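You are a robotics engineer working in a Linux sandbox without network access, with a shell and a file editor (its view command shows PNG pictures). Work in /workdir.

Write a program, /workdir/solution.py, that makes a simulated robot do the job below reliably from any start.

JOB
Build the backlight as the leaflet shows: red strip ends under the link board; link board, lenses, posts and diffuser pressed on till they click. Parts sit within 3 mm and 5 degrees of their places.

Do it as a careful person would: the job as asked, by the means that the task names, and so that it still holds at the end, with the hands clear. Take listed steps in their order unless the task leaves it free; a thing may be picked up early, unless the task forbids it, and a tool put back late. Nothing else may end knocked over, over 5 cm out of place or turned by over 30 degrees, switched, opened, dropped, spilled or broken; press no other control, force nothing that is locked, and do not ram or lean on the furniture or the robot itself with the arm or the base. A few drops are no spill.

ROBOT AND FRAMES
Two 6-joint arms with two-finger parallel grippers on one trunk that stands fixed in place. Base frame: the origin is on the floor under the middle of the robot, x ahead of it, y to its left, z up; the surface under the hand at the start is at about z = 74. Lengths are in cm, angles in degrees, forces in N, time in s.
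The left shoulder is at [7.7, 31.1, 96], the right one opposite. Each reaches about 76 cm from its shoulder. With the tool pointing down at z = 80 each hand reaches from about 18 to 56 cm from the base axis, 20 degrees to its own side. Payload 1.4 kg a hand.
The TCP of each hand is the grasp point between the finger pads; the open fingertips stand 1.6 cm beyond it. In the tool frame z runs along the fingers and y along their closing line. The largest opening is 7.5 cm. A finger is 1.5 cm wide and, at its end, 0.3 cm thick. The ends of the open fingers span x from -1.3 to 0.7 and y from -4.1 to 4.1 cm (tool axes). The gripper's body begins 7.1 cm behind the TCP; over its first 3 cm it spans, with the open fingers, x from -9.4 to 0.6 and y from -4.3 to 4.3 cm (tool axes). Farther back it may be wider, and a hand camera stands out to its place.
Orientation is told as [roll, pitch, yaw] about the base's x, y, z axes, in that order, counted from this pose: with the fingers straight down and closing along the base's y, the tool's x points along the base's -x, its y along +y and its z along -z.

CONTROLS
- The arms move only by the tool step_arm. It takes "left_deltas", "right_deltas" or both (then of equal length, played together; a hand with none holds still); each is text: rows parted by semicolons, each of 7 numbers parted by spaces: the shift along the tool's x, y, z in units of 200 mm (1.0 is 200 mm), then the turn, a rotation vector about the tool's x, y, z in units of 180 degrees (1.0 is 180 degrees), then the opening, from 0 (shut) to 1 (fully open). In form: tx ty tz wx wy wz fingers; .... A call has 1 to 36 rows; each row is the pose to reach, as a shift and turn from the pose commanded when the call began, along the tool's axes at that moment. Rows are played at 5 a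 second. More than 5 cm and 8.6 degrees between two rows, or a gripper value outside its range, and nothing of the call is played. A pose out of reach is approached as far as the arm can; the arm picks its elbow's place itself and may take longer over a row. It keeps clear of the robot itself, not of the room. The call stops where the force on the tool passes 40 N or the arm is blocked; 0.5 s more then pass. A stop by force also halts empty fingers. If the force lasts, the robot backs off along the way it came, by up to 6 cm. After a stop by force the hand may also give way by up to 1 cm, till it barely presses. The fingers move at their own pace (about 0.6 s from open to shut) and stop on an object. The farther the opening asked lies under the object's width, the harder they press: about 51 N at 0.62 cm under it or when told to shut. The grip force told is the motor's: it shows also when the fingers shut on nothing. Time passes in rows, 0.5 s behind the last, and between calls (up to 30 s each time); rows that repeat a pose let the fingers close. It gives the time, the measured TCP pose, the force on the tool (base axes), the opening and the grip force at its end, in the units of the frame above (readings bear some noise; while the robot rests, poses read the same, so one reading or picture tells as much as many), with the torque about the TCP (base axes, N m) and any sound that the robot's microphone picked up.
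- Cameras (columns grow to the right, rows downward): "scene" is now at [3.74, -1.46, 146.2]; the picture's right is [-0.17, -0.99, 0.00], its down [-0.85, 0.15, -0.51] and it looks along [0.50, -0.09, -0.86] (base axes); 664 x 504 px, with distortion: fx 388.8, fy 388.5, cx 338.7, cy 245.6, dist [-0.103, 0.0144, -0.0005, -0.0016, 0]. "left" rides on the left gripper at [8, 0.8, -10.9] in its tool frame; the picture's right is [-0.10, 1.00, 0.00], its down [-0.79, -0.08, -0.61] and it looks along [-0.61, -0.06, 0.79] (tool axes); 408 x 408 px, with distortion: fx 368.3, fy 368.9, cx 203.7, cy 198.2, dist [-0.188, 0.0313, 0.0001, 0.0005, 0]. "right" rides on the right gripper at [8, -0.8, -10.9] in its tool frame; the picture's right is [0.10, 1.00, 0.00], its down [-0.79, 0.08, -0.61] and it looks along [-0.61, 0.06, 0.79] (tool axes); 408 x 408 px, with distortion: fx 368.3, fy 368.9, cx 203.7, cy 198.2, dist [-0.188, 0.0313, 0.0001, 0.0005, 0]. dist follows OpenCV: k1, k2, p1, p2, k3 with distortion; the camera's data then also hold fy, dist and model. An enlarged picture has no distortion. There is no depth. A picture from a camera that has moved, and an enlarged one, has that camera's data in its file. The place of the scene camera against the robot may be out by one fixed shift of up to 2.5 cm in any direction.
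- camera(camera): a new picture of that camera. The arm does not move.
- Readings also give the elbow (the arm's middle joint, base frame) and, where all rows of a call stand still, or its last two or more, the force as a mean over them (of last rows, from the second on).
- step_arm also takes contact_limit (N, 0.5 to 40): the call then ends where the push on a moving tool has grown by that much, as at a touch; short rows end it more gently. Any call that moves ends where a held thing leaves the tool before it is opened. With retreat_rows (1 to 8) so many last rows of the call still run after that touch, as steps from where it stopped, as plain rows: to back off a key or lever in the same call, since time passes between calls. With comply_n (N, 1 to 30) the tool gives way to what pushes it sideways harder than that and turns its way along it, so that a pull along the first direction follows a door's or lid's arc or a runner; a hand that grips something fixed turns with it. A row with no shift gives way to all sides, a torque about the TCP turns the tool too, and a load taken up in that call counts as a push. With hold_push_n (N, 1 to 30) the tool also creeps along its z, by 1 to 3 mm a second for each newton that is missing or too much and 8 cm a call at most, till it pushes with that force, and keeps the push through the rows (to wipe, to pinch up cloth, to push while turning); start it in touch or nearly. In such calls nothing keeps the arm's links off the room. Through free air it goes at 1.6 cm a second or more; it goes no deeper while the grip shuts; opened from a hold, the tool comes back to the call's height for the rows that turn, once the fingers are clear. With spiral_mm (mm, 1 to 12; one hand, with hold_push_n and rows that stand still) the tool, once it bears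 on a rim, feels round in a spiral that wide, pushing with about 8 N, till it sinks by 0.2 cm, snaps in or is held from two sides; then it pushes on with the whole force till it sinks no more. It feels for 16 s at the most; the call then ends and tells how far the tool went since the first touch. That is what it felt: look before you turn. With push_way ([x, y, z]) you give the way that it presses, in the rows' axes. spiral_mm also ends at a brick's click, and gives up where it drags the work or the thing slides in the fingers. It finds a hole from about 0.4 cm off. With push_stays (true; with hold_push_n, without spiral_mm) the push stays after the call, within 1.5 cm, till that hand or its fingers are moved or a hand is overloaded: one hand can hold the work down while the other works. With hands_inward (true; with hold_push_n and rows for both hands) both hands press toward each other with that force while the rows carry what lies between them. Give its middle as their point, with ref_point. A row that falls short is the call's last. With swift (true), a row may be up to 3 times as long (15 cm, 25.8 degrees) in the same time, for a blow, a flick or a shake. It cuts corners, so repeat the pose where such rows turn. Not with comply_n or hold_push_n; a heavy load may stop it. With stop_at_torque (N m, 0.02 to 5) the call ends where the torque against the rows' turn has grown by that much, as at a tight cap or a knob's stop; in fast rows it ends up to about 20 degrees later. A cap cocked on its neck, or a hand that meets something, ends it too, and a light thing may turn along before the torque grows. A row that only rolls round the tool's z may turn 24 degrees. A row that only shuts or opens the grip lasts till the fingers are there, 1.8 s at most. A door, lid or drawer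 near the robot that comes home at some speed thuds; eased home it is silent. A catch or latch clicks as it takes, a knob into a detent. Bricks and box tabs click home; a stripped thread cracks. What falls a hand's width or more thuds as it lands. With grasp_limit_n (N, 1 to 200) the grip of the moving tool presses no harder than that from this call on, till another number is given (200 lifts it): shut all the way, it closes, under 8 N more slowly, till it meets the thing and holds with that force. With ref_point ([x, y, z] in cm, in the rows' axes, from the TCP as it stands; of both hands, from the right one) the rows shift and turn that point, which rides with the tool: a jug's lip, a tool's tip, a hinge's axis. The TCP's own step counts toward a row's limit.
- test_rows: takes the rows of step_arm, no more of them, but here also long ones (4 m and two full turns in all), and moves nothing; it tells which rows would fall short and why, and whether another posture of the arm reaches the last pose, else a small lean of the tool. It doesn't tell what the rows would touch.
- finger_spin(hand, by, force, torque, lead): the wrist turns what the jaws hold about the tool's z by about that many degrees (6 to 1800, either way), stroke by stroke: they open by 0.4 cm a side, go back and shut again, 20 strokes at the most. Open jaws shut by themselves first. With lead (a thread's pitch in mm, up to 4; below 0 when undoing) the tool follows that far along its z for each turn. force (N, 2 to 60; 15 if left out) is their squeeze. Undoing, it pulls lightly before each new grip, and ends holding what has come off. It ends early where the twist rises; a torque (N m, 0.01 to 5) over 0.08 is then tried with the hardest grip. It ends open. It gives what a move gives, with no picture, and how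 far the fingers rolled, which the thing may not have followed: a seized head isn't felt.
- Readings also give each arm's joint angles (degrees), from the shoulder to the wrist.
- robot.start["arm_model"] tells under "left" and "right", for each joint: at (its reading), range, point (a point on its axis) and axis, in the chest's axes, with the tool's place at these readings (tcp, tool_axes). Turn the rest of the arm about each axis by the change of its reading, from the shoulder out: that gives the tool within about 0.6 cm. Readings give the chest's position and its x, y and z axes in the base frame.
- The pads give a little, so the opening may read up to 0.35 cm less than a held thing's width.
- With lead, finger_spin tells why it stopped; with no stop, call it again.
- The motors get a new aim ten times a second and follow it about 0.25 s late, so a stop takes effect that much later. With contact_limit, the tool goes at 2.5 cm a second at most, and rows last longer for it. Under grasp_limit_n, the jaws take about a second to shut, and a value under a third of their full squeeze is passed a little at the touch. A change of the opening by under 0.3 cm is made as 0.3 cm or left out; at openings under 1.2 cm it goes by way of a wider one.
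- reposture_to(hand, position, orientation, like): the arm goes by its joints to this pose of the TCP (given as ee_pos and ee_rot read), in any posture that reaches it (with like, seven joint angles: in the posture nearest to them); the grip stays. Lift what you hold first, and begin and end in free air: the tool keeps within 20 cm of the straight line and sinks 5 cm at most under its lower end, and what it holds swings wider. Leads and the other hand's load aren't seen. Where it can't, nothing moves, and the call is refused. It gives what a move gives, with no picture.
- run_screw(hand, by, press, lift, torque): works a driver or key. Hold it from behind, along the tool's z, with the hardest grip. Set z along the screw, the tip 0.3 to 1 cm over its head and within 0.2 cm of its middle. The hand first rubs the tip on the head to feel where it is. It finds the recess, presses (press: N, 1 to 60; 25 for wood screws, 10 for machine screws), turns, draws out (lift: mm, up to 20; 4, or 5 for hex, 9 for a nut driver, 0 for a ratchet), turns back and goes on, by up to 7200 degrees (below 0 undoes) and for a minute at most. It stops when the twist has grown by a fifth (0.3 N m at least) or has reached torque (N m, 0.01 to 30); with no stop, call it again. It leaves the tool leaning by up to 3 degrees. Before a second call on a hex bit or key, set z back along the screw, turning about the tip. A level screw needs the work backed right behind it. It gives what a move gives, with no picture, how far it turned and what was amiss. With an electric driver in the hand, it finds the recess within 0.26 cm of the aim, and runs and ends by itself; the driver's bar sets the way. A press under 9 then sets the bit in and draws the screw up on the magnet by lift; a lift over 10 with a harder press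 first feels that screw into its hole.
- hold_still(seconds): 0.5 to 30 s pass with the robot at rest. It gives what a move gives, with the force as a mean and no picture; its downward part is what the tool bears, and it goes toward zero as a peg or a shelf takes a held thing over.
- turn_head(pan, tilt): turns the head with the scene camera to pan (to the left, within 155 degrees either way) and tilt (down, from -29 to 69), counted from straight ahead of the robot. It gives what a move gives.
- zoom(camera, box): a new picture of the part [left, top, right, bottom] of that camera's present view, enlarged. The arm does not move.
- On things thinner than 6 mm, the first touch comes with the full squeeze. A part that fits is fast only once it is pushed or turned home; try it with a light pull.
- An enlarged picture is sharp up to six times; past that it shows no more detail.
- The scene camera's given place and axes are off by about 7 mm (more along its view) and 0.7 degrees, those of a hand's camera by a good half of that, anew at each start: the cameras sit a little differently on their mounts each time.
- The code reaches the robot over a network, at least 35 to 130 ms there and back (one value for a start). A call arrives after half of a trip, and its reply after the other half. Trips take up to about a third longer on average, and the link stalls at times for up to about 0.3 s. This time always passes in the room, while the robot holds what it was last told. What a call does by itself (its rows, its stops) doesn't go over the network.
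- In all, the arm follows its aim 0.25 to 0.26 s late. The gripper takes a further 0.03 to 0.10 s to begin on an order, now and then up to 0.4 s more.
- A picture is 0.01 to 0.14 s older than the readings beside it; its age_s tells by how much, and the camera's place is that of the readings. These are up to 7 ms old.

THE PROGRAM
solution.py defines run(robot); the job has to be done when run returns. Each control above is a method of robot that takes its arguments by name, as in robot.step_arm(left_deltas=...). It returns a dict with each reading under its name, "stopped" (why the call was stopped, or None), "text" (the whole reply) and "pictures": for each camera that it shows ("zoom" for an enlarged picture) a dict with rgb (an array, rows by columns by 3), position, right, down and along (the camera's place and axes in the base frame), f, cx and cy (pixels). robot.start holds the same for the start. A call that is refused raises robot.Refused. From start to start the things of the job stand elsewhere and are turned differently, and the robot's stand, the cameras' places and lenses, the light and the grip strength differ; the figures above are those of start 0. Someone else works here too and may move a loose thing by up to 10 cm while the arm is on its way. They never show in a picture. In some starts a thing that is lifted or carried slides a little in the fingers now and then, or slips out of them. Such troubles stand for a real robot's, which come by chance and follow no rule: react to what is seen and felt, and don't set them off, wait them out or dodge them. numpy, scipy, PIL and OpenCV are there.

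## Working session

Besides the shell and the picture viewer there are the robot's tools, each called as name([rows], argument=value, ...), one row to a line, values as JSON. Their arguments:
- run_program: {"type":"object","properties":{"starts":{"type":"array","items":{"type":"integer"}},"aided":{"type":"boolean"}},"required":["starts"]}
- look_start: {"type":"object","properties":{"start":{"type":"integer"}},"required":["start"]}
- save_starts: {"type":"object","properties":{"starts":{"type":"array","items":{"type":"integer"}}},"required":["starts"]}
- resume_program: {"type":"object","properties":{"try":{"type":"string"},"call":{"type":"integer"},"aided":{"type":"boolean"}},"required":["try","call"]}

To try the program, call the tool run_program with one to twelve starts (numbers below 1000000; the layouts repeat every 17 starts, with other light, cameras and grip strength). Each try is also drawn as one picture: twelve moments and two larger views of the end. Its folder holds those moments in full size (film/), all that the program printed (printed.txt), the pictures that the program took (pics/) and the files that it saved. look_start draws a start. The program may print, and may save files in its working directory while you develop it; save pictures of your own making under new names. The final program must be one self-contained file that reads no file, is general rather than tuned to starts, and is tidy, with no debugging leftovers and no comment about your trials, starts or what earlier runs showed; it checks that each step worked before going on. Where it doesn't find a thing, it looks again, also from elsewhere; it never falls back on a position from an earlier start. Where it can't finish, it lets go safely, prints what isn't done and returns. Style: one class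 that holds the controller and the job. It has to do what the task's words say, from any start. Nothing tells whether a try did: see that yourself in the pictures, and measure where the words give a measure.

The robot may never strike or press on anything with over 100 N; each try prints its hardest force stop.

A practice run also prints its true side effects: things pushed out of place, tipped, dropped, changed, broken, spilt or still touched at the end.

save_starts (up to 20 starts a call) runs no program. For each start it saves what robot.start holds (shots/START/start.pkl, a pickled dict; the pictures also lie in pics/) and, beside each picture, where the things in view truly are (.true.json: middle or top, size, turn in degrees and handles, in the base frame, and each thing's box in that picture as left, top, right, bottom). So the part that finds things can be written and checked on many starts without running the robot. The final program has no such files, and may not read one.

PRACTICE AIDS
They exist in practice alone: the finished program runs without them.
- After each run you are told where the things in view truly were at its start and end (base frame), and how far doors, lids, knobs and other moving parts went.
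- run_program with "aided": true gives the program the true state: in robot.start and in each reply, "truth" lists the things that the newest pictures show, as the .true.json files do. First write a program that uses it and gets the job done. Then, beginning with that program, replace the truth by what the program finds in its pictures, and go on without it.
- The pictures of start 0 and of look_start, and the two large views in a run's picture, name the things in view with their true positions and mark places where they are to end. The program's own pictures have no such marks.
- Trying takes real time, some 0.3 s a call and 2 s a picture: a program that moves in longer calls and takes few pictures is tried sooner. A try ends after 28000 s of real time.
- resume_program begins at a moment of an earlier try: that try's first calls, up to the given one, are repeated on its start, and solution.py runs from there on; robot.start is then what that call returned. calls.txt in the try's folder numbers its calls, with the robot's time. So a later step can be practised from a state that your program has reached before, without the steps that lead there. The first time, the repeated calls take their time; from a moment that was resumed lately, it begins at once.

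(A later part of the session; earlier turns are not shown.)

```bash
cd /workdir; cat src/p1_geom.py src/p2_models.py
```

```text
"""Builds the backlight of the leaflet with two soft arms and three cameras.

Lengths are in cm, angles in degrees, forces in N; a pose is a 4 x 4 matrix.
"""
import functools
import itertools
import re
from types import SimpleNamespace as Record

import cv2
import numpy as np
from scipy.optimize import linprog
from scipy.spatial.transform import Rotation

cv2.setNumThreads(1)

# ---------------------------------------------------------------- geometry

X, Y, Z = np.eye(3)
DOWN = np.diag([-1.0, 1.0, -1.0])


def spin(vector):
    """Rotation matrix of a rotation vector in degrees."""
    return cv2.Rodrigues(np.radians(np.asarray(vector, float)))[0]


def spin_of(matrix):
    return Rotation.from_matrix(matrix[:3, :3]).as_rotvec(degrees=True)


def pose(place=(0, 0, 0), axes=np.eye(3)):
    matrix = np.eye(4)
    matrix[:3, :3], matrix[:3, 3] = axes, place
    return matrix


def inverse(matrix):
    return pose(-matrix[:3, 3] @ matrix[:3, :3], matrix[:3, :3].T)


def carry(matrix, points):
    return np.asarray(points, float) @ matrix[:3, :3].T + matrix[:3, 3]


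def carry_each(matrices, points):
    return points @ np.swapaxes(matrices[..., :3, :3], -1, -2) + matrices[..., None, :3, 3]


def nudged(matrix, twist):
    """The pose shifted, and turned about its own origin, along its parent's axes."""
    return pose(matrix[:3, 3] + twist[:3], spin(twist[3:]) @ matrix[:3, :3])


def twist_to(goal, start):
    return np.r_[goal[:3, 3] - start[:3, 3], spin_of(goal @ inverse(start))]


def shifted(matrices, shifts):
    moved = np.array(matrices)
    moved[..., :3, 3] += shifts
    return moved


def norm(vectors):
    return np.linalg.norm(vectors, axis=-1)


def unit(vectors):
    return vectors / (norm(vectors)[..., None] + 1e-12)


def angle(a, b):
    return np.degrees(np.arccos(np.clip(unit(a) @ unit(b), -1, 1)))


def heading(vector):
    return np.degrees(np.arctan2(vector[1], vector[0]))


def swing(a, b):
    """The smallest rotation that takes direction a to direction b."""
    return spin(unit(np.cross(a, b) + 1e-9 * X) * angle(a, b))


def twist_columns(axes, origin, point):
    """Shift of a point and turn, for one degree about each of the axes (rows)."""
    return np.hstack([np.radians(np.cross(axes, point - origin)), axes]).T


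# ---------------------------------------------------------------- the arms

SIDE = {"left": -1, "right": 1}
JOINT_LOW = np.array([-148, -88, 17, -88, 2, -118.0])
JOINT_HIGH = np.array([173, 118, 175, 88, 178, 118.0])
STIFFNESS = np.array([1.3, 1.25, 1.5, 0.2, 0.2, 0.2])      # N m per degree
TRAIL = np.array([[0.16, 0.95, 0.33, 0.35, 0.37, 0.33], [0.18, 0.73, 0.3, 0.28, 0.37, 0.3]])    # of a joint, either way
UPPER_ARM, FOREARM, WRIST, HAND = 26.4, np.array([24.5, 0, 6]), 7.4, np.array([-4.4, 0, -16.63])


def shoulder(hand):
    return np.array([6.0, -30.0 * SIDE[hand], 96.0])


def linkage(hand, joints):
    """A point on each joint's axis, the axes, and the tool's pose."""
    side = SIDE[hand]
    base = spin(side * joints[0] * Z)
    upper = base @ spin(joints[1] * Y)
    fore = upper @ spin((joints[2] - 90) * Y)
    wrist = fore @ spin((joints[3] - 90) * Y)
    tool = wrist @ spin(side * (90 - joints[4]) * X) @ spin(-side * joints[5] * Z)
    points = np.cumsum([shoulder(hand), 2 * base[:, 0], UPPER_ARM * upper[:, 2], fore @ FOREARM,
                        -WRIST * wrist[:, 2], np.zeros(3)], axis=0)
    axes = np.array([side * Z, base[:, 1], base[:, 1], base[:, 1], -side * wrist[:, 0], -side * tool[:, 2]])
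    return points, axes, pose(points[-1] + tool @ HAND, tool @ DOWN)


def forward(hand, joints):
    return linkage(hand, joints)[2]


def solve_joints(hand, tools):
    """Joint angles for one tool pose or many; out of reach the elbow comes out under its limit."""
    side = SIDE[hand]
    axes = tools[..., :3, :3] @ DOWN
    x, y, z = np.moveaxis(tools[..., :3, 3] - axes @ HAND - shoulder(hand), -1, 0)
    azimuth = np.arctan2(y, x)
    cos, sin = np.cos(azimuth)[..., None], np.sin(azimuth)[..., None]
    ahead = cos * axes[..., 0, :] + sin * axes[..., 1, :]
    across = cos * axes[..., 1, :] - sin * axes[..., 0, :]
    pitch = np.arctan2(ahead[..., 2], axes[..., 2, 2])
    lean = -np.arcsin(np.clip(across[..., 2], -1, 1))
    roll = np.arctan2(across[..., 0], across[..., 1])
    out, up = np.hypot(x, y) - 2 + WRIST * np.sin(pitch), z + WRIST * np.cos(pitch)
    fore = norm(FOREARM)
    bend = np.arccos(np.clip((out ** 2 + up ** 2 - UPPER_ARM ** 2 - fore ** 2) / (2 * UPPER_ARM * fore), -1, 1))
    second = np.arctan2(out, up) - np.arctan2(fore * np.sin(bend), UPPER_ARM + fore * np.cos(bend))
    third = bend + np.arctan2(FOREARM[2], FOREARM[0])
    return np.degrees(np.stack([side * azimuth, second, third, pitch + np.pi - second - third,
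                                np.pi / 2 - side * lean, -side * roll], axis=-1))


def joint_margin(joints):
    return np.minimum(joints - JOINT_LOW, JOINT_HIGH - joints).min(axis=-1)


def weight_torques(hand, joints):
    """Rough torque of the arm's own weight about each joint, in N m."""
    points, axes, tool = linkage(hand, joints)
    middles = [*(points[1:4] + points[2:5]) / 2, tool[:3, 3] - 11 * tool[:3, 2]]
    torques = np.zeros(6)
    for middle, mass, joints_above in zip(middles, (1.5, 1.0, 0.4, 0.8), (2, 3, 4, 6)):
        arms = np.cross(middle - points[:joints_above], -Z)
        torques[:joints_above] += 0.0981 * mass * (arms * axes[:joints_above]).sum(axis=1)
    return torques


def bends(hand, joints, force):
    """How far the soft joints must aim past their places for the fingertips to press down with a force."""
    points, axes, tool = linkage(hand, joints)
    angles = -force * np.degrees(twist_columns(axes, points, carry(tool, 1.3 * Z))[2]) / 100 / STIFFNESS
    return angles + np.clip(angles, -TRAIL[0], TRAIL[1])


# ---------------------------------------------------------------- shapes

# How the logarithm of red, green and blue grows outward across a solid's outline.
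ANY, DARK, BLACK, LIGHT = (0, 0, 0), (0.58, 0.58, 0.58), (-0.1, 0.4, 0.9), (-0.9, -0.4, 0)
YELLOW, RED, GREEN, BEIGE = (-0.5, -0.3, 0.8), (-0.8, 0.5, 0.3), (0.6, -1.0, 0.35), (-0.8, 0, 0.6)


def solid(lower, upper, shade=None, creases=0.0, shortest=0.0, step=0.3):
    """A convex body between two rings of corners, with sample points on its edges.

    Without a shade it only hides what lies behind it. Creases is how much its inner edges count.
    """
    lower, upper = np.array(lower, float), np.array(upper, float)
    count = len(lower)
    middle = (lower.mean(axis=0) + upper.mean(axis=0)) / 2
    next_lower, next_upper = np.roll(lower, -1, axis=0), np.roll(upper, -1, axis=0)
    normals = unit(np.vstack([np.cross(next_upper - lower, upper - next_lower)]
                             + [np.cross(ring[1] - ring[0], ring[2] - ring[1]) for ring in (lower, upper)]))
    anchors = np.vstack([lower, lower[0], upper[0]])
    normals *= np.sign(((anchors - middle) * normals).sum(axis=1))[:, None]
    rows = []
    for i in range(count if shade else 0):
        for a, b, face, sharp in ((lower[i], next_lower[i], count, creases),
                                  (upper[i], next_upper[i], count + 1, creases),
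                                  (lower[i], upper[i], (i - 1) % count, creases * (count == 4))):
            length = norm(b - a)
            pieces = int(length / step + 0.987) if length > shortest else 0
            for k in range(pieces):
                rows.append([*(a + (b - a) * (k + 0.5) / pieces), *((b - a) / length),
                             *normals[i], *normals[face], *shade, sharp])
    corners = np.vstack([lower, upper])
    return Record(edges=np.array(rows).reshape(-1, 16), normals=normals, offsets=(corners @ normals.T).max(axis=0),
                  corners=corners, middle=middle, radius=norm(corners - middle).max())


def box(xs, ys, zs, *style, **options):
    rings = [[(xs[i], ys[j], z) for i, j in ((0, 0), (1, 0), (1, 1), (0, 1))] for z in zs]
    return solid(*rings, *style, **options)


def cone(x, y, zs, radii, *style, sides=14, **options):
    turns = np.arange(sides) * 2 * np.pi / sides
    rings = [np.c_[x + r * np.cos(turns), y + r * np.sin(turns), np.full(sides, z)] for z, r in zip(zs, radii)]
    return solid(*rings, *style, **options)


def peg(x, y, zs, radii, shade):
    """A cylinder with a tapering tip."""
    stem, tip = cone(x, y, zs[:2], radii[:1] * 2, shade), cone(x, y, zs[1:], radii, shade)
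    tip.edges = tip.edges[tip.edges[:, 2] > zs[1] + 0.01]
    return [stem, tip]


def span(middle, half):
    return middle - half, middle + half


def shape(solids):
    """Solids taken together: their edges and corners, points all over them, their middle and their reach."""
    edges, corners = np.vstack([s.edges for s in solids]), np.vstack([s.corners for s in solids])
    points = np.vstack([corners, edges[:, :3], edges[::3, :3] * (0.5, 0.5, 1)])
    return Record(solids=solids, edges=edges, corners=corners, points=points, middle=corners.mean(axis=0),
                  radius=norm(corners).max())


def hidden_by(body, eye, points):
    """Which points the solids of a shape hide from the eye (all in the shape's frame)."""
    sights = eye - points
    lengths = norm(sights)
    sights = sights / lengths[:, None]
    hidden = np.zeros(len(points), bool)
    for piece in body.solids:
        near = np.flatnonzero(norm(np.cross(piece.middle - points, sights)) < piece.radius)
        if not len(near):
            continue
        room = piece.offsets - 0.012 - points[near] @ piece.normals.T
        rate = sights[near] @ piece.normals.T
        rate[abs(rate) < 1e-9] = 1e-9
        enter = np.where(rate < 0, room / rate, 0).max(axis=1)
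        leave = np.where(rate > 0, room / rate, lengths[near, None]).min(axis=1)
        hidden[near] |= leave > np.maximum(enter, 0)
    return hidden


# ---------------------------------------------------------------- pictures

BLOOM = 0.2    # pixels by which a bright area spreads into a dark one


def prepare(picture):
    """A picture with its lens data, and the logarithm of its colours for finding edges."""
    axes = np.array([picture["right"], picture["down"], picture["along"]], float).T
    u, _, v = np.linalg.svd(axes)
    rgb = np.asarray(picture["rgb"], np.float32)
    smooth = cv2.GaussianBlur(rgb, (0, 0), 0.6) + 40
    seen = np.pad(np.ones(np.array(rgb.shape[:2]) - 8, bool), 4)
    return Record(rgb=rgb, smooth=smooth, tone=np.log(smooth), seen=seen, told=pose(picture["position"], u @ v),
                  focal=np.array([picture["f"], picture.get("fy", picture["f"])]),
                  centre=np.array([picture["cx"], picture["cy"]]), size=np.array(rgb.shape[1::-1]),
                  dist=np.array(picture.get("dist", np.zeros(5)), float))


def project(picture, points):
    """Pixels of points given in the camera's frame."""
    limit = 1.2 if picture.dist.any() else 8
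    flat = np.clip(points[..., :2] / np.maximum(points[..., 2:], 0.1), -limit, limit)
    x, y = flat[..., 0], flat[..., 1]
    k1, k2, p1, p2, _ = picture.dist
    r2 = x * x + y * y
    gain = 1 + k1 * r2 + k2 * r2 * r2
    bent = np.stack([x * gain + 2 * p1 * x * y + p2 * (r2 + 2 * x * x),
                     y * gain + p1 * (r2 + 2 * y * y) + 2 * p2 * x * y], axis=-1)
    return bent * picture.focal + picture.centre


def inside(picture, pixels):
    columns, rows = np.moveaxis(np.clip(pixels, 0, picture.size - 1).astype(int), -1, 0)
    return picture.seen[rows, columns]


def paint(mask, picture, body, where, swell=0):
    """Marks the pixels that a shape covers; where is its pose in the camera's frame."""
    for piece in body.solids:
        corners = carry(where, piece.corners)
        hull = cv2.convexHull(np.rint(project(picture, corners)).astype(np.int32))
        if corners[:, 2].max() > 0:
            cv2.fillConvexPoly(mask, hull, 1)
            cv2.polylines(mask, [hull], True, 1, 2 * int(swell) + 1)
    return mask


def disc(diameter):
    return cv2.getStructuringElement(cv2.MORPH_ELLIPSE, (int(diameter) | 1,) * 2)


def sample(image, pixels):
    return cv2.remap(image, pixels.astype(np.float32), None, cv2.INTER_LINEAR, borderMode=cv2.BORDER_REPLICATE)


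def outline(picture, camera, body, where, screens):
    """The visible edge points of a shape: pixels, outward normals, shades, and their motion per twist."""
    eye = carry(inverse(where), camera[:3, 3])
    edges = body.edges
    sight = unit(eye - edges[:, :3])
    first, second = (sight * edges[:, 6:9]).sum(axis=1), (sight * edges[:, 9:12]).sum(axis=1)
    rim = (first > 0) != (second > 0)
    index = np.flatnonzero(rim | ((np.minimum(first, second) > 0.2) & (edges[:, 15] > 0)))
    view = inverse(camera)
    index = index[inside(picture, project(picture, carry(view @ where, edges[index, :3])))]
    for screen, place in [(body, where), *screens]:
        back = inverse(place)
        index = index[~hidden_by(screen, carry(back, camera[:3, 3]), carry(back @ where, edges[index, :3]))]
    edges, rim = edges[index], rim[index]
    points = carry(where, edges[:, :3])
    pixels = project(picture, carry(view, points))
    slope = np.stack([project(picture, carry(view, points + 0.01 * axis)) - pixels for axis in (X, Y, Z)], -1) * 100
    tangent = unit(np.einsum("nij,nj->ni", slope, edges[:, 3:6] @ where[:3, :3].T))
    normal = tangent[:, ::-1] * (1, -1)
    outward = np.einsum("nij,nj->ni", slope, (edges[:, 6:9] + edges[:, 9:12]) @ where[:3, :3].T)
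    normal *= np.where((normal * outward).sum(axis=1) < 0, -1, 1)[:, None]
    turning = np.radians(np.cross((points - where[:3, 3])[:, None], slope))
    return Record(index=index, pixels=pixels, normal=normal, shade=edges[:, 12:15] * rim[:, None],
                  weight=np.maximum(rim, edges[:, 15]), motion=np.concatenate([slope, turning], axis=2))


def rough_match(picture, line, spread):
    """Best twist on a lattice over the likely ones, and the spread that the lattice leaves."""
    pick = np.unique(np.linspace(0, len(line.pixels) - 1, 140).astype(int))
    pixels, normal, shade, motion = line.pixels[pick], line.normal[pick], line.shade[pick], line.motion[pick]
    root = np.linalg.cholesky(spread + 1e-10 * np.eye(6))
    power, ways = np.linalg.eigh(root.T @ np.einsum("nij,nik->jk", motion, motion) @ root / len(pick))
    reach, ways = np.sqrt(np.maximum(power, 1e-9)), root @ ways
    step = 1.5
    while np.prod(2 * (3 * reach / step + 0.3).astype(int) + 1.0) > 14000:
        step *= 1.15
    counts = (3 * reach / step + 0.3).astype(int)
    lattice = np.stack(np.meshgrid(*[np.arange(-n, n + 1) * step / r for n, r in zip(counts, reach)]), -1).reshape(-1, 6)
    lattice = lattice[norm(lattice) < 3.3]
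    twists = lattice @ ways.T
    spots = pixels.astype(np.float32) + (twists @ motion.reshape(-1, 6).T).astype(np.float32).reshape(len(twists), -1, 2)
    cell = max(1.0, 0.6 * step)
    low = np.clip(spots.min(axis=(0, 1)), 0, picture.size - 2) - cell
    cells = ((np.clip(spots.max(axis=(0, 1)), 1, picture.size) - low) / cell).astype(int) + 3
< truncated lines 349-601 >
...])
LIMBS = [shape([box(span(0, 5.5), span(0, 5.5), (-5, length + 5))]) for length in (UPPER_ARM, norm(FOREARM), WRIST)]
PAN_MOUTH = shape([box(span(0, 13.5), span(0, 8.5), (PAN_TOP - 0.01, PAN_TOP))])
PLATE = shape([box((-17, PLATE_FRONT), span(0, PLATE_SIDE), (PLATE_UNDERSIDE, PLATE_TOP))])


def right_way_up(picture, camera, where):
    """Whether a lens shows its dark hole just when its pose says so."""
    face = carry(where, 0.5 * Z) + 0.45 * Z
    rings = face + np.array([0.2, 0.65])[:, None, None] * turns(15)[:, :3, 0]
    inner, outer = np.median(sample(picture.smooth, project(picture, carry(inverse(camera), rings)))[..., 1], axis=1)
    return abs(where[2, 2]) < 0.8 or (inner < 0.86 * outer) == (where[2, 2] < 0)


def right_way_round(picture, camera, where):
    """Whether a strip shows neither white at its red end nor red elsewhere."""
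    points = np.array([[(x, y, 0.66 if x < -10 else STRIP_TOP) for y in (-0.4, 0.4)] for x in (-10.8, *np.arange(-8, 11, 0.6))])
    pixels = project(picture, carry(inverse(camera) @ where, points))
    red, green, _ = np.moveaxis(sample(picture.rgb, pixels) * inside(picture, pixels)[..., None], -1, 0)
    return not (green[0] > np.maximum(0.8 * red[0], 170)).all() and (red[1:] > 2 * green[1:] + 20).sum() < 2


def seats():
    """The leaflet's steps: each part's kind, its place in the pan's frame, and the seat of the part that bears it."""
    def seat(kind, place, bearer=None):
        return Record(kind=kind, local=pose(place), bearer=bearer, thing=None)
    strips = [seat("strip", (0, side * RIB_Y, RIB_TOP)) for side in (1, -1)]
    lenses = [seat("lens", carry(strip.local, (x, 0, STRIP_TOP)), strip) for strip in strips for x in LEDS]
    posts = [seat("post", (x, 0, PAN_FLOOR)) for x in POST_PINS]
    return [*strips, seat("board", (SOCKET_X, 0, SOCKET_TOP)), *lenses, *posts, seat("diffuser", (0, 0, PAN_TOP - 0.9))]


@functools.lru_cache(maxsize=None)
def turns(step):
    return np.array([pose(axes=spin(degrees * Z)) for degrees in range(0, 360, step)])


SYMMETRY = {"strip": turns(360), "board": turns(180), "diffuser": turns(180), "lens": turns(15), "post": turns(15)}
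ROUND = {"lens": (0.9, 0.82, 1.05), "post": (0.65, 1.2, 2.7)}    # radius, height of the cylinder, whole height
# From what tilt a part that is let go falls safely upright, onto its side, or upside down.
SAFE_TILT = {"strip": (45, 0, 0), "board": (42, 15, 0), "diffuser": (5, 0, 0), "lens": (36, 14, 14), "post": (24, 13, 0)}
# How high over its seat a part begins to be guided, how high it stays till it is pressed, and how hard that may take.
ENTRY = {"strip": 0.5, "board": 0.5, "lens": 0.28, "post": 0.55, "diffuser": 0.75}
UNPRESSED = {"strip": 0.08, "board": 0.18, "lens": 0.16, "post": 0.16, "diffuser": 0.2}
PUSH = {"strip": 5, "board": 34, "lens": 18, "post": 30, "diffuser": 5}


# ---------------------------------------------------------------- heights

CELL, MAP_CORNER, MAP_SIZE = 0.2, np.array([0.0, -90.0]), np.array([480, 900])


def cell_of(points):
    return np.clip(np.rint((points[..., :2] - MAP_CORNER) / CELL).astype(int), 0, MAP_SIZE - 1)


def height_at(heights, points):
    cells = cell_of(points)
    return heights[cells[..., 0], cells[..., 1]]


def stamp(heights, body, where, margin=0.1):
    """Raises a map of heights to the top of a shape."""
    for piece in body.solids:
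        corners = carry(where, piece.corners)
        low, high = cell_of(corners.min(axis=0) - margin), cell_of(corners.max(axis=0) + margin) + 1
        normals = piece.normals @ where[:3, :3].T
        spots = MAP_CORNER + CELL * np.moveaxis(np.mgrid[low[0]:high[0], low[1]:high[1]], 0, -1)
        room = piece.offsets + normals @ where[:3, 3] + margin * norm(normals[:, :2]) - spots @ normals[:, :2].T
        rise = np.where(abs(normals[:, 2]) < 1e-6, 1e-6, normals[:, 2])
        top = np.minimum((room / rise)[..., rise > 0].min(axis=-1), corners[:, 2].max())
        patch = heights[low[0]:high[0], low[1]:high[1]]
        patch[:] = np.where(top >= (room / rise)[..., rise < 0].max(axis=-1), np.maximum(patch, top), patch)
    return heights


def clearance(heights, tools, points):
    """How far points that ride with each tool pose stay above the heights."""
    spots = carry_each(tools, points)
    return (spots[..., 2] - height_at(heights, spots)).min(axis=-1)


def beds(kind, places, heights):
    """How high a part would lie at each place, lengthwise along its x; infinite where it would not lie safely."""
    width, length = np.sort(abs(SHAPES[kind].corners[:, :2]).max(axis=0)) + 1.4
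    xs = np.arange(-length, length, CELL if kind == "strip" else 0.6)
    under = np.array([height_at(heights, carry_each(places, xs[:, None] * X + y * Y))
                      for y in np.linspace(-width, width, int(2 * width) + 1)])
    level = under.max(axis=(0, 2))
    borne = under > level[:, None] - 0.08
    if kind == "strip":    # it may bridge two edges
        safe = np.all([borne[..., abs(xs - end) < 3].any(axis=2) for end in (-7.3, 7.3)], axis=(0, 1))
    else:
        safe = borne.all(axis=(0, 2)) & (abs(abs(level - TABLE - MAT_TOP / 2) - MAT_TOP / 2) < 0.1)
    return np.where(safe & (level < TABLE + PAN_TOP + 0.2), level, np.inf)


def settle(body, where, heights, balance=0):
    """Lowers a shape onto the heights and lets it tip; its weight acts at its middle, or that far along its x."""
    for _ in range(3):
        middle = carry(where, body.middle)
        points = carry(where, body.points) - middle
        needs = height_at(heights, middle + points) - points[:, 2]
        level, *slope = linprog((1, *(balance * where[:2, 0])), -np.c_[np.ones(len(points)), points[:, :2]], -needs,
                                bounds=[(None, None), (-0.3, 0.3), (-0.3, 0.3)]).x
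        axes = swing(Z, np.array([-slope[0], -slope[1], 1])) @ where[:3, :3]
        where = pose((*middle[:2], level) - axes @ body.middle, axes)
        if norm(slope) < 0.15:
            break
    return where


# ---------------------------------------------------------------- grasps

@functools.lru_cache(maxsize=None)
def finger_points(opening, closed=None):
    """Points round both fingers, with room to spare that grows away from their tips."""
    points = []
    for step, back in enumerate(np.arange(0, 8.8, 0.3)):
        spare, whole_ring = 0.1 * back, step < 3 or step % 4 == 0
        outer = opening / 2 + np.interp(back, (0, 2.4, 8.7), (0.35, 0.85, 3.0)) + spare
        points += [(x, side * y, FINGER_TIP - back) for side in (1, -1)
                   for x in np.linspace(0.67 + spare, -0.5 - 0.8 * back - spare, 2 + 2 * whole_ring)
                   for y in np.linspace((closed or opening) / 2 + 0.15, outer, 2 + whole_ring)]
    return np.array(points)


def face_points(xs, ys, z):
    """Points on a rectangle; along its rim they lie so close that no thin wall gets between them."""
    columns, rows = (enumerate(np.linspace(a, b, int((b - a) / 0.45) + 2)) for a, b in (xs, ys))
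    return [(x, y, z) for (i, x), (j, y) in itertools.product(columns, rows) if x in xs or y in ys or i % 4 == j % 4 == 0]


BODY_POINTS = np.array([*face_points((-10, 1.2), (-5, 5), -6.6), *face_points((2, 9.8), (-2.8, 2.8), -9.2),
                        *itertools.product((2, 6, 9.8), np.linspace(-2.8, 2.8, 5), (-12.8,)),
                        *itertools.product((-10, -4, 1.2), (-6.4, 0, 6.4), (-10, -13, -16, -19, -22))])
SIGHT_LINE = np.linspace((0.7, 0, 1), (8, 0, -10.9), 45)    # from the fingertips to the hand's camera


def hand_points(opening, closed=None):
    return np.vstack([finger_points(opening, closed), BODY_POINTS])


def overreach(tools, points, margin=0.0):
    """How far ahead each tool pose must move for the points that ride with it to clear the plate and the shoulders."""
    x, y, z = np.moveaxis(carry_each(tools, points), -1, 0)
    rear = points[:, 2] < -9    # these lie well outside the camera and the wrist
    spare, headroom = np.where(rear, -0.2, 0.9), np.where(rear, -1.5, 1.2)
    plate = (abs(y) < PLATE_SIDE + 1) & (z > PLATE_UNDERSIDE) & (z < PLATE_TOP + headroom)
    shoulders = 6 + np.sqrt(np.maximum((7.2 + spare) ** 2 - (abs(y) - 30) ** 2, 0))
    return np.maximum(np.where(plate, PLATE_FRONT + spare, shoulders * (z < 100)) + margin - x, 0).max(axis=-1)


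def skirting(tools, points, margin=LEEWAY):
    """A row of tool poses, moved ahead round the plate; the ends no farther than they must."""
    shifts, wide = overreach(tools, points, LEEWAY), overreach(tools, points, margin)
    shifts[1:-1] = np.max([wide[:-2], wide[1:-1], wide[2:]], axis=0)
    return shifted(tools, shifts[:, None] * X)


def cramp(hand, tool, force):
    """A cost for pressing down in a pose, high where the soft arm must aim into the plate, past a limit or far off."""
    joints = solve_joints(hand, tool)
    bent = bends(hand, joints, force)
    aims = joints + np.outer((0.5, 1), bent)
    short = overreach(np.array([forward(hand, aim) for aim in aims]), hand_points(2.5)).max()
    return min(20 * short, 12 + 3 * short) + 3 * max(-joint_margin(aims).min(), 0) + 2 * max(abs(bent).max() - 13, 0)


def leaning_pad(lean):
    """A tool that closes along y and leans about it, with the lowest part of its pads at the origin."""
    axes = spin(-lean * Y) @ DOWN
    mix = np.stack(np.meshgrid(np.linspace(0, 1, 41), np.linspace(0, 1, 41)), -1).reshape(-1, 2, 1)
    flat = ((PAD[0] + mix[:, 0] * (PAD[1] - PAD[0])) * (1 - mix[:, 1])
            + (PAD[3] + mix[:, 0] * (PAD[2] - PAD[3])) * mix[:, 1])
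    spots = np.insert(flat, 1, 0, axis=1) @ axes.T
    lowest = spots[:, 2].min()
    return pose((-np.average(spots[:, 0], weights=np.maximum(lowest + 0.5 - spots[:, 2], 0)), 0, -lowest), axes)


LEANING_PADS = np.array([leaning_pad(lean) for lean in range(-48, 79, 6)])


def handles(kind, where):
    """Where a part can be pinched, in its own frame.

    Each handle is the point for the lowest part of the pads, the closing line, the way
    up, the width, how far above the point the pads may stay, and a cost.
    """
    up = where[2, :3]
    if kind in ROUND:
        radius, height, whole = ROUND[kind]
        level = unit(np.cross(up, Z) + 1e-6 * X)
        if abs(up[2]) > 0.7:
            point, up = (0.17 * Z, Z) if up[2] > 0 else ((height + 0.05) * Z, -Z)
            return [(point, spin(degrees * Z) @ level, up, 2 * radius, 0.22, 0) for degrees in range(0, 180, 15)]
        side = np.cross(Z, level)
        return [(height / 2 * Z - (radius - 0.17) * up, level, up, 2 * radius, 0.18, 0),
                (whole / 2 * Z - (radius - 0.17) * side, Z, side, whole, 0.1, 5)]
    if kind == "strip":
        return ([((x, 0, -0.37), Y, Z, 1.8, 0.4, (x / 4) ** 2) for x in np.arange(-7.5, 8, 1.5)]
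                + [((-10.76, y, 0.27), X, Z, 1.28, 0.06, 8 + 4 * abs(y)) for y in (0, -0.35, 0.35)])
    if kind == "board":
        side = X * np.sign(up[0] + 1e-6)
        return [handle for y in (0, -4.18, 4.18) for handle in
                [((0, y, 0.15), X, Z, 1.6, 0.25, abs(y)), ((0, y, 0.55) - 0.6 * side, Z, side, 1.1, 0.25, 2 + abs(y))]
                + [((x, y, 0.4), Y, Z, 1.72, 0.12, 3 + abs(y) + 4 * abs(x)) for x in (0, -0.35, 0.35)]]
    return ([((x, y, 1.25), Y, Z, 1.16, 0.2, abs(x) / 3) for x in (0, -4, 4, -8, 8) for y in (-8.32, 8.32)]
            + [((x, y, 1.25), X, Z, 1.16, 0.2, 2 + abs(y) / 3) for y in (0, -4, 4) for x in (-13.32, 13.32)])


def grasps(kind, where, heights):
    """All tool poses that can pinch a part among the heights round it."""
    found, all_heights = [], stamp(heights.copy(), SHAPES[kind], where)
    for point, line, up, width, slack, cost in handles(kind, where):
        slant = abs(where[2, :3] @ line)
        if slant > 0.3:
            continue
        tools = np.concatenate([where @ pose(point, np.array([np.cross(way, up), way, up]).T) @ LEANING_PADS
                                for way in (line, -line)])
        tools = tools[(tools[:, 2, 2] < -0.6) & (clearance(all_heights, tools, BODY_POINTS) > 0.3)]
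        for extra, aside, squeeze in ((1.4, 0, 0), (0.8, 0, 1), (0.45, 0, 3), (0.6, 0.3, 6), (0.6, -0.3, 6)):
            moved = shifted(tools, aside * where[:3, :3] @ np.cross(line, up))
            rises = np.maximum(0.02 - clearance(heights, moved, finger_points(width + extra, width)), 0)
            fits = rises <= slack
            found += [Record(hold=inverse(where) @ shifted(tool, rise * Z), width=width, opening=width + extra,
                             cost=cost + squeeze + 3 * rise + 6 * slant, thin=rise > 0.25)
                      for tool, rise in zip(moved[fits], rises[fits])]
            tools = tools[~fits]
    return found


def poises(kind, hold, opening):
    """Ways to set a held part down at the origin, lengthwise along x: the tool's pose, the part's pose at rest, a cost."""
    body, found = SHAPES[kind], []
    for lean in range(-36, 49, 6):
        leaning = pose(axes=spin(-lean * Y) @ DOWN) @ inverse(hold)
        up = leaning[2, :3]
        stable = [Z, unit(up * (1, kind in ROUND, 0) + 1e-6 * X), -Z]
        for flips, (way, limit) in enumerate(zip(stable, SAFE_TILT[kind])):
            part = pose(axes=spin(np.clip(90 - angle(leaning[:3, :3] @ way, Y), -12, 12) * X)) @ leaning
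            tilt = angle(part[2, :3], way)
            if tilt >= limit:
                continue
            corners = carry(part, body.corners)
            foot = corners[corners[:, 2].argmin()]
            rest = pose(foot, swing(part[:3, :3] @ way, Z)) @ pose(-foot) @ part
            lowest = min(foot[2], carry(part @ hold, hand_points(opening))[:, 2].min() - 0.03)
            rest[2, 3] += lowest - carry(rest, body.corners)[:, 2].min()
            middle = carry(rest, body.middle)
            fall = carry(part, body.middle)[2] - middle[2]
            if fall < 0.75:
                lengthwise = heading(rest[:3, int(kind == "board")])
                origin = pose(axes=spin(-lengthwise * Z)) @ pose((-middle[0], -middle[1], -lowest))
                found.append(Record(tool=origin @ part @ hold, rest=origin @ rest, flips=flips,
                                    cost=16 * flips + 3 * (tilt / limit) ** 2 + 6 * max(fall, 0)))
    return sorted(found, key=lambda poise: poise.cost)


def strain(hand, joints, tools):
    """A cost for each posture: infinite out of reach, high near a joint's limit or at a steep lean."""
    margin = joint_margin(joints)
    cost = (np.degrees(np.arccos(np.clip(-tools[..., 2, 2], -1, 1))) / 22) ** 2 + (joints[..., 5] / 90) ** 2
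    cost += 12 / np.maximum(margin + 1, 0.1) + (np.maximum(joints[..., 0] - 50, 0) / 12) ** 2
    cost += (np.maximum(58 - joints[..., 2], 0) / 18) ** 2    # a stretched arm is hard to set finely
    cost += (np.maximum(joints[..., 2] - 148, 0) / 3) ** 2    # a folded one comes near itself
    return np.where((margin > 1.5) & (joints[..., 0] < 75) & (SIDE[hand] * tools[..., 1, 3] < 24), cost, np.inf)
```

```bash
cd /workdir; sed -n 345,502p src/p1_geom.py
```

```text
    spots = pixels.astype(np.float32) + (twists @ motion.reshape(-1, 6).T).astype(np.float32).reshape(len(twists), -1, 2)
    cell = max(1.0, 0.6 * step)
    low = np.clip(spots.min(axis=(0, 1)), 0, picture.size - 2) - cell
    cells = ((np.clip(spots.max(axis=(0, 1)), 1, picture.size) - low) / cell).astype(int) + 3
    cell, cells = (cell, cells) if cells.prod() < 20000 else (2 * cell, cells // 2 + 2)
    grid = low + cell * np.stack(np.meshgrid(np.arange(cells[0]), np.arange(cells[1])), -1)
    (left, top), (right, bottom) = np.maximum(low - 2 * step, 0).astype(int), (grid[-1, -1] + 2 * step).astype(int)
    smooth = sample(cv2.GaussianBlur(picture.tone[top:bottom, left:right], (0, 0), 0.5 * step), grid - (left, top))
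    down, right = (g.reshape(-1, 3) * max(step, 2.5) / cell for g in np.gradient(smooth, axis=(0, 1)))
    nx, ny = normal.astype(np.float32).T[:, :, None]
    signed = np.hstack([shade * nx, shade * ny]).astype(np.float32) @ np.hstack([right, down]).T
    tensor = np.stack([right * right, 2 * right * down, down * down]).sum(axis=2)
    response = np.where(shade.any(axis=1)[:, None], signed, np.sqrt(abs(np.hstack([nx * nx, nx * ny, ny * ny]) @ tensor)))
    response = np.clip(response, -0.05, None)
    response /= abs(response) + 0.15
    response[:, ~inside(picture, grid).ravel()] = 0.1
    at = np.clip((spots - low.astype(np.float32)) / cell + 0.5, 0, cells - 1).astype(np.int32)
    score = response[np.arange(len(pick)), at[..., 1] * cells[0] + at[..., 0]].mean(axis=1)
    best = np.argmax(score - 0.004 * (lattice ** 2).sum(axis=1))
    return twists[best], (ways * np.minimum(1, 0.55 * step / reach) ** 2) @ ways.T, step


def edge_offsets(picture, line, width):
    """How far outward of each outline point its edge lies, how clear it is, and whether its inner side is the brighter."""
    steps = np.arange(-5, 5.1, 0.5)
    profile = sample(picture.smooth, line.pixels[:, None] + steps[:, None] * line.normal[:, None])
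    profile /= profile.mean(axis=1, keepdims=True)
    change, steps = profile[:, 2:] - profile[:, :-2], steps[1:-1]
    response = np.where(line.shade.any(axis=1)[:, None], (change * line.shade[:, None]).sum(axis=2), norm(change))
    before, middle, after = response[:, :-2], response[:, 1:-1], response[:, 2:]
    merit = np.where((middle >= before) & (middle > after), np.sqrt(np.maximum(middle, 0)), 0)
    merit *= np.exp(-0.5 * (steps[1:-1] / width) ** 2)
    at = np.arange(len(merit)), merit.argmax(axis=1)
    bend = np.minimum(before[at] + after[at] - 2 * middle[at], -1e-6)
    offsets = steps[1:-1][at[1]] + 0.5 * np.clip(0.5 * (before[at] - after[at]) / bend, -0.5, 0.5)
    inner, outer = (profile[at[0], np.clip(at[1] + 2 + side, 0, profile.shape[1] - 1)].mean(axis=1) for side in (-4, 4))
    polarity = np.tanh(3 * np.log(inner / outer))
    return offsets - BLOOM * polarity, np.clip((middle[at] - 0.012) / 0.04, 0, 1) * (merit[at] > 0), polarity


def match(picture, camera, body, where, spread, screens=()):
    """Lays a shape on the edges in a picture, starting from a pose with a given spread.

    Gives the twist to the best pose, the information that the picture holds
    about it, and the share of the outline that found an edge.
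    """
    twist, left = np.zeros(6), spread
    for _ in range(4):
        line = outline(picture, camera, body, nudged(where, twist), screens)
        if len(line.pixels) < 8:
            return None
        change, left, step = rough_match(picture, line, left)
        twist = twist + change
        if step < 1.6:
            break
    prior = np.linalg.inv(spread + 1e-10 * np.eye(6))
    for width in (2.5, 1.8, 1.3, 1.0):
        line = outline(picture, camera, body, nudged(where, twist), screens)
        if len(line.pixels) < 8:
            return None
        offsets, clear, polarity = edge_offsets(picture, line, width)
        # The seventh unknown is how much more than usual bright areas swell in this picture.
        rows = np.c_[np.einsum("ni,nij->nj", line.normal, line.motion), polarity]
        misses = offsets
        for _ in range(3):
            weights = clear / (1 + (misses / (0.5 * width)) ** 2) * min(2.0, 200 / len(rows))
            normal_matrix, pull = rows.T @ (rows * weights[:, None]), rows.T @ (weights * offsets)
            normal_matrix[6, 6] += 1 / 0.15 ** 2
            change = np.linalg.solve(normal_matrix + np.pad(prior, (0, 1)), pull - np.r_[prior @ twist, 0])
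            misses = offsets - rows @ change
        twist = twist + change[:6]
    information = normal_matrix[:6, :6] - np.outer(normal_matrix[6, :6], normal_matrix[6, :6]) / normal_matrix[6, 6]
    tolerance = np.clip(0.035 * picture.focal[0] / norm(where[:3, 3] - camera[:3, 3]), 1, 1.8)
    found = clear * (abs(misses) < tolerance) * (abs(offsets) < tolerance + 0.8)
    return Record(twist=twist, information=information, pull=(information + prior) @ twist, count=len(found),
                  share=np.average(found, weights=line.weight), surprise=twist @ prior @ twist, found=found, line=line)


def balanced(picture):
    """A picture's colours, scaled so that the blue table always looks the same."""
    red, green, blue = picture.rgb[::4, ::4].reshape(-1, 3).T
    table = (blue > 1.22 * green) & (green > 1.3 * red) & (blue > 70)
    if table.mean() < 0.04:
        return picture.rgb
    colour = np.median([red[table], green[table], blue[table]], axis=1)
    return picture.rgb * np.float32(110 / colour[1] * ((0.64, 1, 1.39) / (colour / colour[1])) ** 0.6)


def from_above(pictures, camera, low, high, cell):
    """Pictures of one camera, redrawn as if it looked straight down: a plan of the table between two corners."""
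    axes = np.diag([1.0, -1.0, -1.0])
    size = np.ceil((np.array(high) - low) / cell).astype(int)
    spots = np.dstack(np.broadcast_arrays(low[0] + cell * np.arange(size[0]), high[1] - cell * np.arange(size[1])[:, None], TABLE))
    rays = carry(inverse(camera), spots[::4, ::4])
    knots = np.dstack(np.meshgrid(np.arange(size[0]), np.arange(size[1]))) / 4
    rgb, total = np.zeros((*size[::-1], 3), np.float32), np.zeros(size[::-1], np.float32)
    for picture in pictures:
        pixels = sample(project(picture, rays).astype(np.float32), knots)
        weight = np.clip(np.minimum(pixels, picture.size - 1 - pixels).min(axis=-1), 0, 30).astype(np.float32)
        weight[-4:] = weight[:, -4:] = 0
        rgb += sample(balanced(picture), pixels) * weight[..., None]
        total += weight
    x, y, z = camera[:3, 3]
    plan = prepare({"rgb": rgb / np.maximum(total, 1e-6)[..., None], "position": (x, y, z), "right": X, "down": -Y,
                    "along": -Z, "f": (z - TABLE) / cell, "cx": (x - low[0]) / cell, "cy": (high[1] - y) / cell})
    plan.turned, plan.cell = pose(axes=camera[:3, :3].T @ axes), cell
    plan.seen &= total > 5
    return plan


def colours(rgb):
    """Masks of the colours that tell the things apart, in a balanced picture."""
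    red, green, blue = np.moveaxis(cv2.GaussianBlur(rgb, (0, 0), 0.8) + 1, -1, 0)
    warm, cool = red / green, blue / green
    plain = (abs(warm - 0.95) < 0.2) & (abs(cool - 1.04) < 0.13)
    return {"blue": (cool > 1.24) & (warm < 0.8), "plain": plain, "light": (red > 70) & (cool < 1.19),
            "white": plain & (green > 180), "dark": (green > 8) & (green < 90) & (cool < 1.2) & (abs(warm - 1) < 0.25),
            "red": warm > 2, "green": (warm < 0.75) & (cool < 0.9), "wood": (warm > 1.04) & (warm < 1.5) & (cool < 0.8)}


def table_top(plan):
    """The pixels of a plan that show bare table, and those within the table's outline."""
    blue = cv2.morphologyEx(np.uint8(colours(plan.rgb)["blue"] & plan.seen), cv2.MORPH_OPEN, disc(9))
    rims = cv2.findContours(blue, cv2.RETR_EXTERNAL, cv2.CHAIN_APPROX_SIMPLE)[0]
    rims = [rim for rim in rims if cv2.contourArea(rim) * plan.cell ** 2 > 300]
    if not rims:
        raise RuntimeError("the table is not in view")
    return blue > 0, cv2.fillConvexPoly(np.zeros_like(blue), cv2.convexHull(np.vstack(rims)), 1) > 0


def pattern_peaks(masks, seen, cell, pattern, step, count):
    """The best places of a pattern of coloured rectangles in a plan, which may show only a part of it: score, pixel, yaw."""
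    reach = max(np.hypot(max(map(abs, xs)), max(map(abs, ys))) for _, boxes in pattern for xs, ys in boxes) + 1.5
    coarse = max(1, round(reach / 40 / cell))
    half = int(reach / cell / coarse)
    xs, ys = np.meshgrid(*[np.arange(-half, half + 1) * cell * coarse] * 2)
    *layers, seen = [cv2.blur(np.float32(mask), (coarse, coarse), anchor=(0, 0))[::coarse, ::coarse]
                     for mask in [masks[colour] for colour, _ in pattern] + [seen]]

    def mean(layer, weights):
        return cv2.filter2D(layer, -1, np.float32(weights / weights.sum()), borderType=cv2.BORDER_CONSTANT)

    best, yaws = np.zeros((2, *seen.shape))
    for yaw in np.arange(0, 360 if pattern[-1][0] == "red" else 180, step):
        along, across, _ = np.moveaxis(np.dstack([xs, -ys, 0 * xs]) @ spin(yaw * Z), -1, 0)
        score = 1
        for layer, (_, boxes) in zip(layers, pattern):
            out = np.min([np.maximum(np.maximum(a - along, along - b), np.maximum(c - across, across - d))
                          for (a, b), (c, d) in boxes], axis=0)
            core, ring = np.clip(0.5 - out / cell / coarse, 0, 1), (out > 0.5) & (out < 1.5)
            contrast = (mean(layer, core) - 0.8 * mean(layer, ring)) / np.maximum(0.15 + 0.85 * mean(seen, core), 0.5)
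            score = score * np.maximum(contrast, 0) ** (1 / len(pattern))
        yaws[score > best] = yaw
        best = np.maximum(best, score)
    for _ in range(count):
        _, score, _, spot = cv2.minMaxLoc(best)
        yield score, (np.array(spot) + 0.5) * coarse - 0.5, yaws[spot[::-1]]
        cv2.circle(best, spot, int(max(2.5, 0.3 * reach) / cell / coarse), 0, -1)
```

```bash
cd /workdir; sed -n 1,102p src/p2_models.py
```

```text
# ---------------------------------------------------------------- the parts
# Every part has its origin under its middle. The pan's socket is at its -x
# end and its label on its -y side; a strip's red end is at its -x end.

TABLE = 74.0
PAN_FLOOR, PAN_TOP, RIB_TOP, SOCKET_TOP = 0.45, 3.2, 1.08, 1.81
RIB_Y, SOCKET_X, SOCKET_Y = 4.2, -10.8, 1.7
STRIP_PINS, POST_PINS, LEDS = (-8.5, 7.0), (-5.0, 1.8, 8.6), (-6.0, -0.8, 4.4, 9.6)
STRIP_TOP, MAT_TOP = 0.18, 0.6
COVER_SPOTS = [(0, 0, 3.55), (0, 8.3, 4.45), (0, -8.3, 4.45), (13.3, 0, 4.45), (-13.3, 0, 4.45)]
PLATE_FRONT, PLATE_SIDE, PLATE_UNDERSIDE, PLATE_TOP = 16.8, 43.5, 80.1, 86.0    # the arms stand on this plate
LEEWAY = 0.6    # between the plate and a hand in free air
FINGER_TIP = 1.6
PAD = np.array([(0.66, FINGER_TIP), (-0.5, FINGER_TIP), (-2.43, -0.8), (0.68, -0.8)])


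def frame_sides(length, width, thickness):
    for side in (1, -1):
        yield span(0, length / 2), (side * (width / 2 - thickness), side * width / 2)
        yield (side * (length / 2 - thickness), side * length / 2), span(0, width / 2)


def hole(x, y, z, radius, shade):
    return cone(x, y, span(z, 0.001), (radius, radius), shade, shortest=0.05)


def pan_shape():
    solids = [box(span(0, 13.4), span(0, 8.4), (0, PAN_FLOOR)),
              box(span(SOCKET_X, 0.77), span(0, 2.46), (PAN_FLOOR, SOCKET_TOP), DARK)]
    for sides, rim in zip(frame_sides(26.9, 16.91, 0.275), frame_sides(26.9, 16.91, 0.2)):
        wall = box(*sides, (PAN_FLOOR, PAN_TOP - 0.01), DARK, shortest=5, step=0.7)
        wall.edges = wall.edges[(abs(wall.edges[:, :3]) < (13.4, 8.4, 1)).all(axis=1)]
        solids += [wall, box(*rim, (PAN_TOP - 0.01, PAN_TOP), LIGHT, shortest=5, step=0.7)]
    for side in (1, -1):
        solids.append(box((-11.6, 11.2), span(side * RIB_Y, 0.55), (PAN_FLOOR, RIB_TOP)))
        solids += peg(SOCKET_X, side * SOCKET_Y, (SOCKET_TOP, 2.13, 2.32), (0.25, 0.09), YELLOW)
        for x in STRIP_PINS:
            solids += peg(x, side * RIB_Y, (RIB_TOP, 1.44, 1.58), (0.197, 0.093), YELLOW)
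    for x in POST_PINS:
        solids += peg(x, 0, (PAN_FLOOR, 0.84, 1.05), (0.276, 0.115), DARK)
    return shape(solids)


def strip_shape():
    return shape([box((-11.52, 11.46), span(0, 0.892), (0, STRIP_TOP), LIGHT, shortest=1, step=0.45),
                  box((-11.49, -10.135), span(0, 0.782), (STRIP_TOP, 0.66), RED)]
                 + [hole(x, 0, STRIP_TOP, 0.285, DARK) for x in STRIP_PINS]
                 + [piece for x in LEDS for piece in peg(x, 0, (STRIP_TOP, 0.295, 0.465), (0.284, 0.156), YELLOW)])


def board_shape():
    return shape([box(span(0, 0.795), span(0, 5.1), (0, 0.32), GREEN, shortest=1)]
                 + [box(span(0, 0.788), span(y, 0.88), (0.32, 1.07), BEIGE, creases=0.3) for y in (-4.19, 0, 4.19)]
                 + [hole(0, y, 0.32, 0.31, tuple(-part for part in GREEN)) for y in (-SOCKET_Y, SOCKET_Y)])


def lens_shape():
    return shape([cone(0, 0, (0, 0.82), (0.9, 0.9), ANY, creases=1.0, sides=32),
                  cone(0, 0, (0.82, 1.05), (0.87, 0.5), sides=12)])


def post_shape():
    tip = cone(0, 0, (1.2, 2.7), (0.45, 0.15), ANY, step=0.15)
    tip.edges = tip.edges[tip.edges[:, 2] > 1.21]
    return shape([cone(0, 0, (0, 1.2), (0.655, 0.655), ANY, creases=1.0, sides=24, step=0.15), tip])


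def diffuser_shape():
    return shape([box(span(0, 12.74), span(0, 7.74), (1.09, 1.1), LIGHT, step=0.7), box(span(0, 13), span(0, 8), (0.9, 1.09))]
                 + [box(xs, ys, (0, 2), DARK, shortest=5, step=0.7) for xs, ys in frame_sides(27.8, 17.8, 1.16)])


def finger_shape(side):
    """One finger, with the origin on the tool's z axis when it is shut."""
    def ring(z, back, thickness, front=0.67):
        return [(front, 0, z), (front, side * thickness, z), (back, side * 0.6 * thickness, z), (back, 0, z)]
    end = solid(ring(-0.8, -2.43, 0.68), ring(FINGER_TIP, -0.5, 0.27), DARK, step=0.12)
    end.edges = end.edges[end.edges[:, 2] > -0.7]
    return shape([end, solid(ring(-7.5, -8, 3.7, 0.75), ring(-0.7, -2.5, 0.75, 0.75))])


RACK = [(span(-9.6, 0.6), span(0, 5)), (span(9.6, 0.6), span(0, 5)), (span(0, 9), span(0, 0.4))]
SHAPES = {"pan": pan_shape(), "strip": strip_shape(), "board": board_shape(), "lens": lens_shape(),
          "post": post_shape(), "diffuser": diffuser_shape(),
          "mat": shape([box(span(0, 12.5), span(0, 7.5), (0, MAT_TOP), BLACK, shortest=5, step=0.7)]),
          "rack": shape([box(*bar, (0, top), YELLOW, shortest=1.3, step=0.45) for bar, top in zip(RACK, (1.2, 1.2, 0.4))])}
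COUNT = {"pan": 1, "diffuser": 1, "mat": 1, "rack": 1, "strip": 2, "board": 1, "lens": 8, "post": 3}
# The larger things as seen from above: at what height, and which colours fill which rectangles.
PATTERNS = {"pan": (2, [("light", [(span(0, 13.2), span(0, 8.2))])]),
            "diffuser": (1.3, [("white", [(span(0, 12.6), span(0, 7.6))])]),
            "mat": (0.6, [("dark", [(span(0, 12.5), span(0, 7.5))])]),
            "rack": (0.9, [("wood", RACK)]),
            "strip": (0.2, [("white", [((-10, 11.5), span(0, 0.8))]), ("red", [(span(-10.75, 0.6), span(0, 0.7))])]),
            "board": (0.3, [("green", [(span(0, 0.7), span(y, 1.1)) for y in (-2.1, 2.1)])])}
FINGERS = {side: finger_shape(side) for side in (1, -1)}
PALM = shape([box((-9.4, 1.2), span(0, 12), (-10, -6.3))])
GRIPPER = shape([box((-10, 1.2), span(0, 6.4), (-25, -6.6)), box((1, 10), span(0, 3), (-14, -9))])
LIMBS = [shape([box(span(0, 5.5), span(0, 5.5), (-5, length + 5))]) for length in (UPPER_ARM, norm(FOREARM), WRIST)]
PAN_MOUTH = shape([box(span(0, 13.5), span(0, 8.5), (PAN_TOP - 0.01, PAN_TOP))])
PLATE = shape([box((-17, PLATE_FRONT), span(0, PLATE_SIDE), (PLATE_UNDERSIDE, PLATE_TOP))])
```

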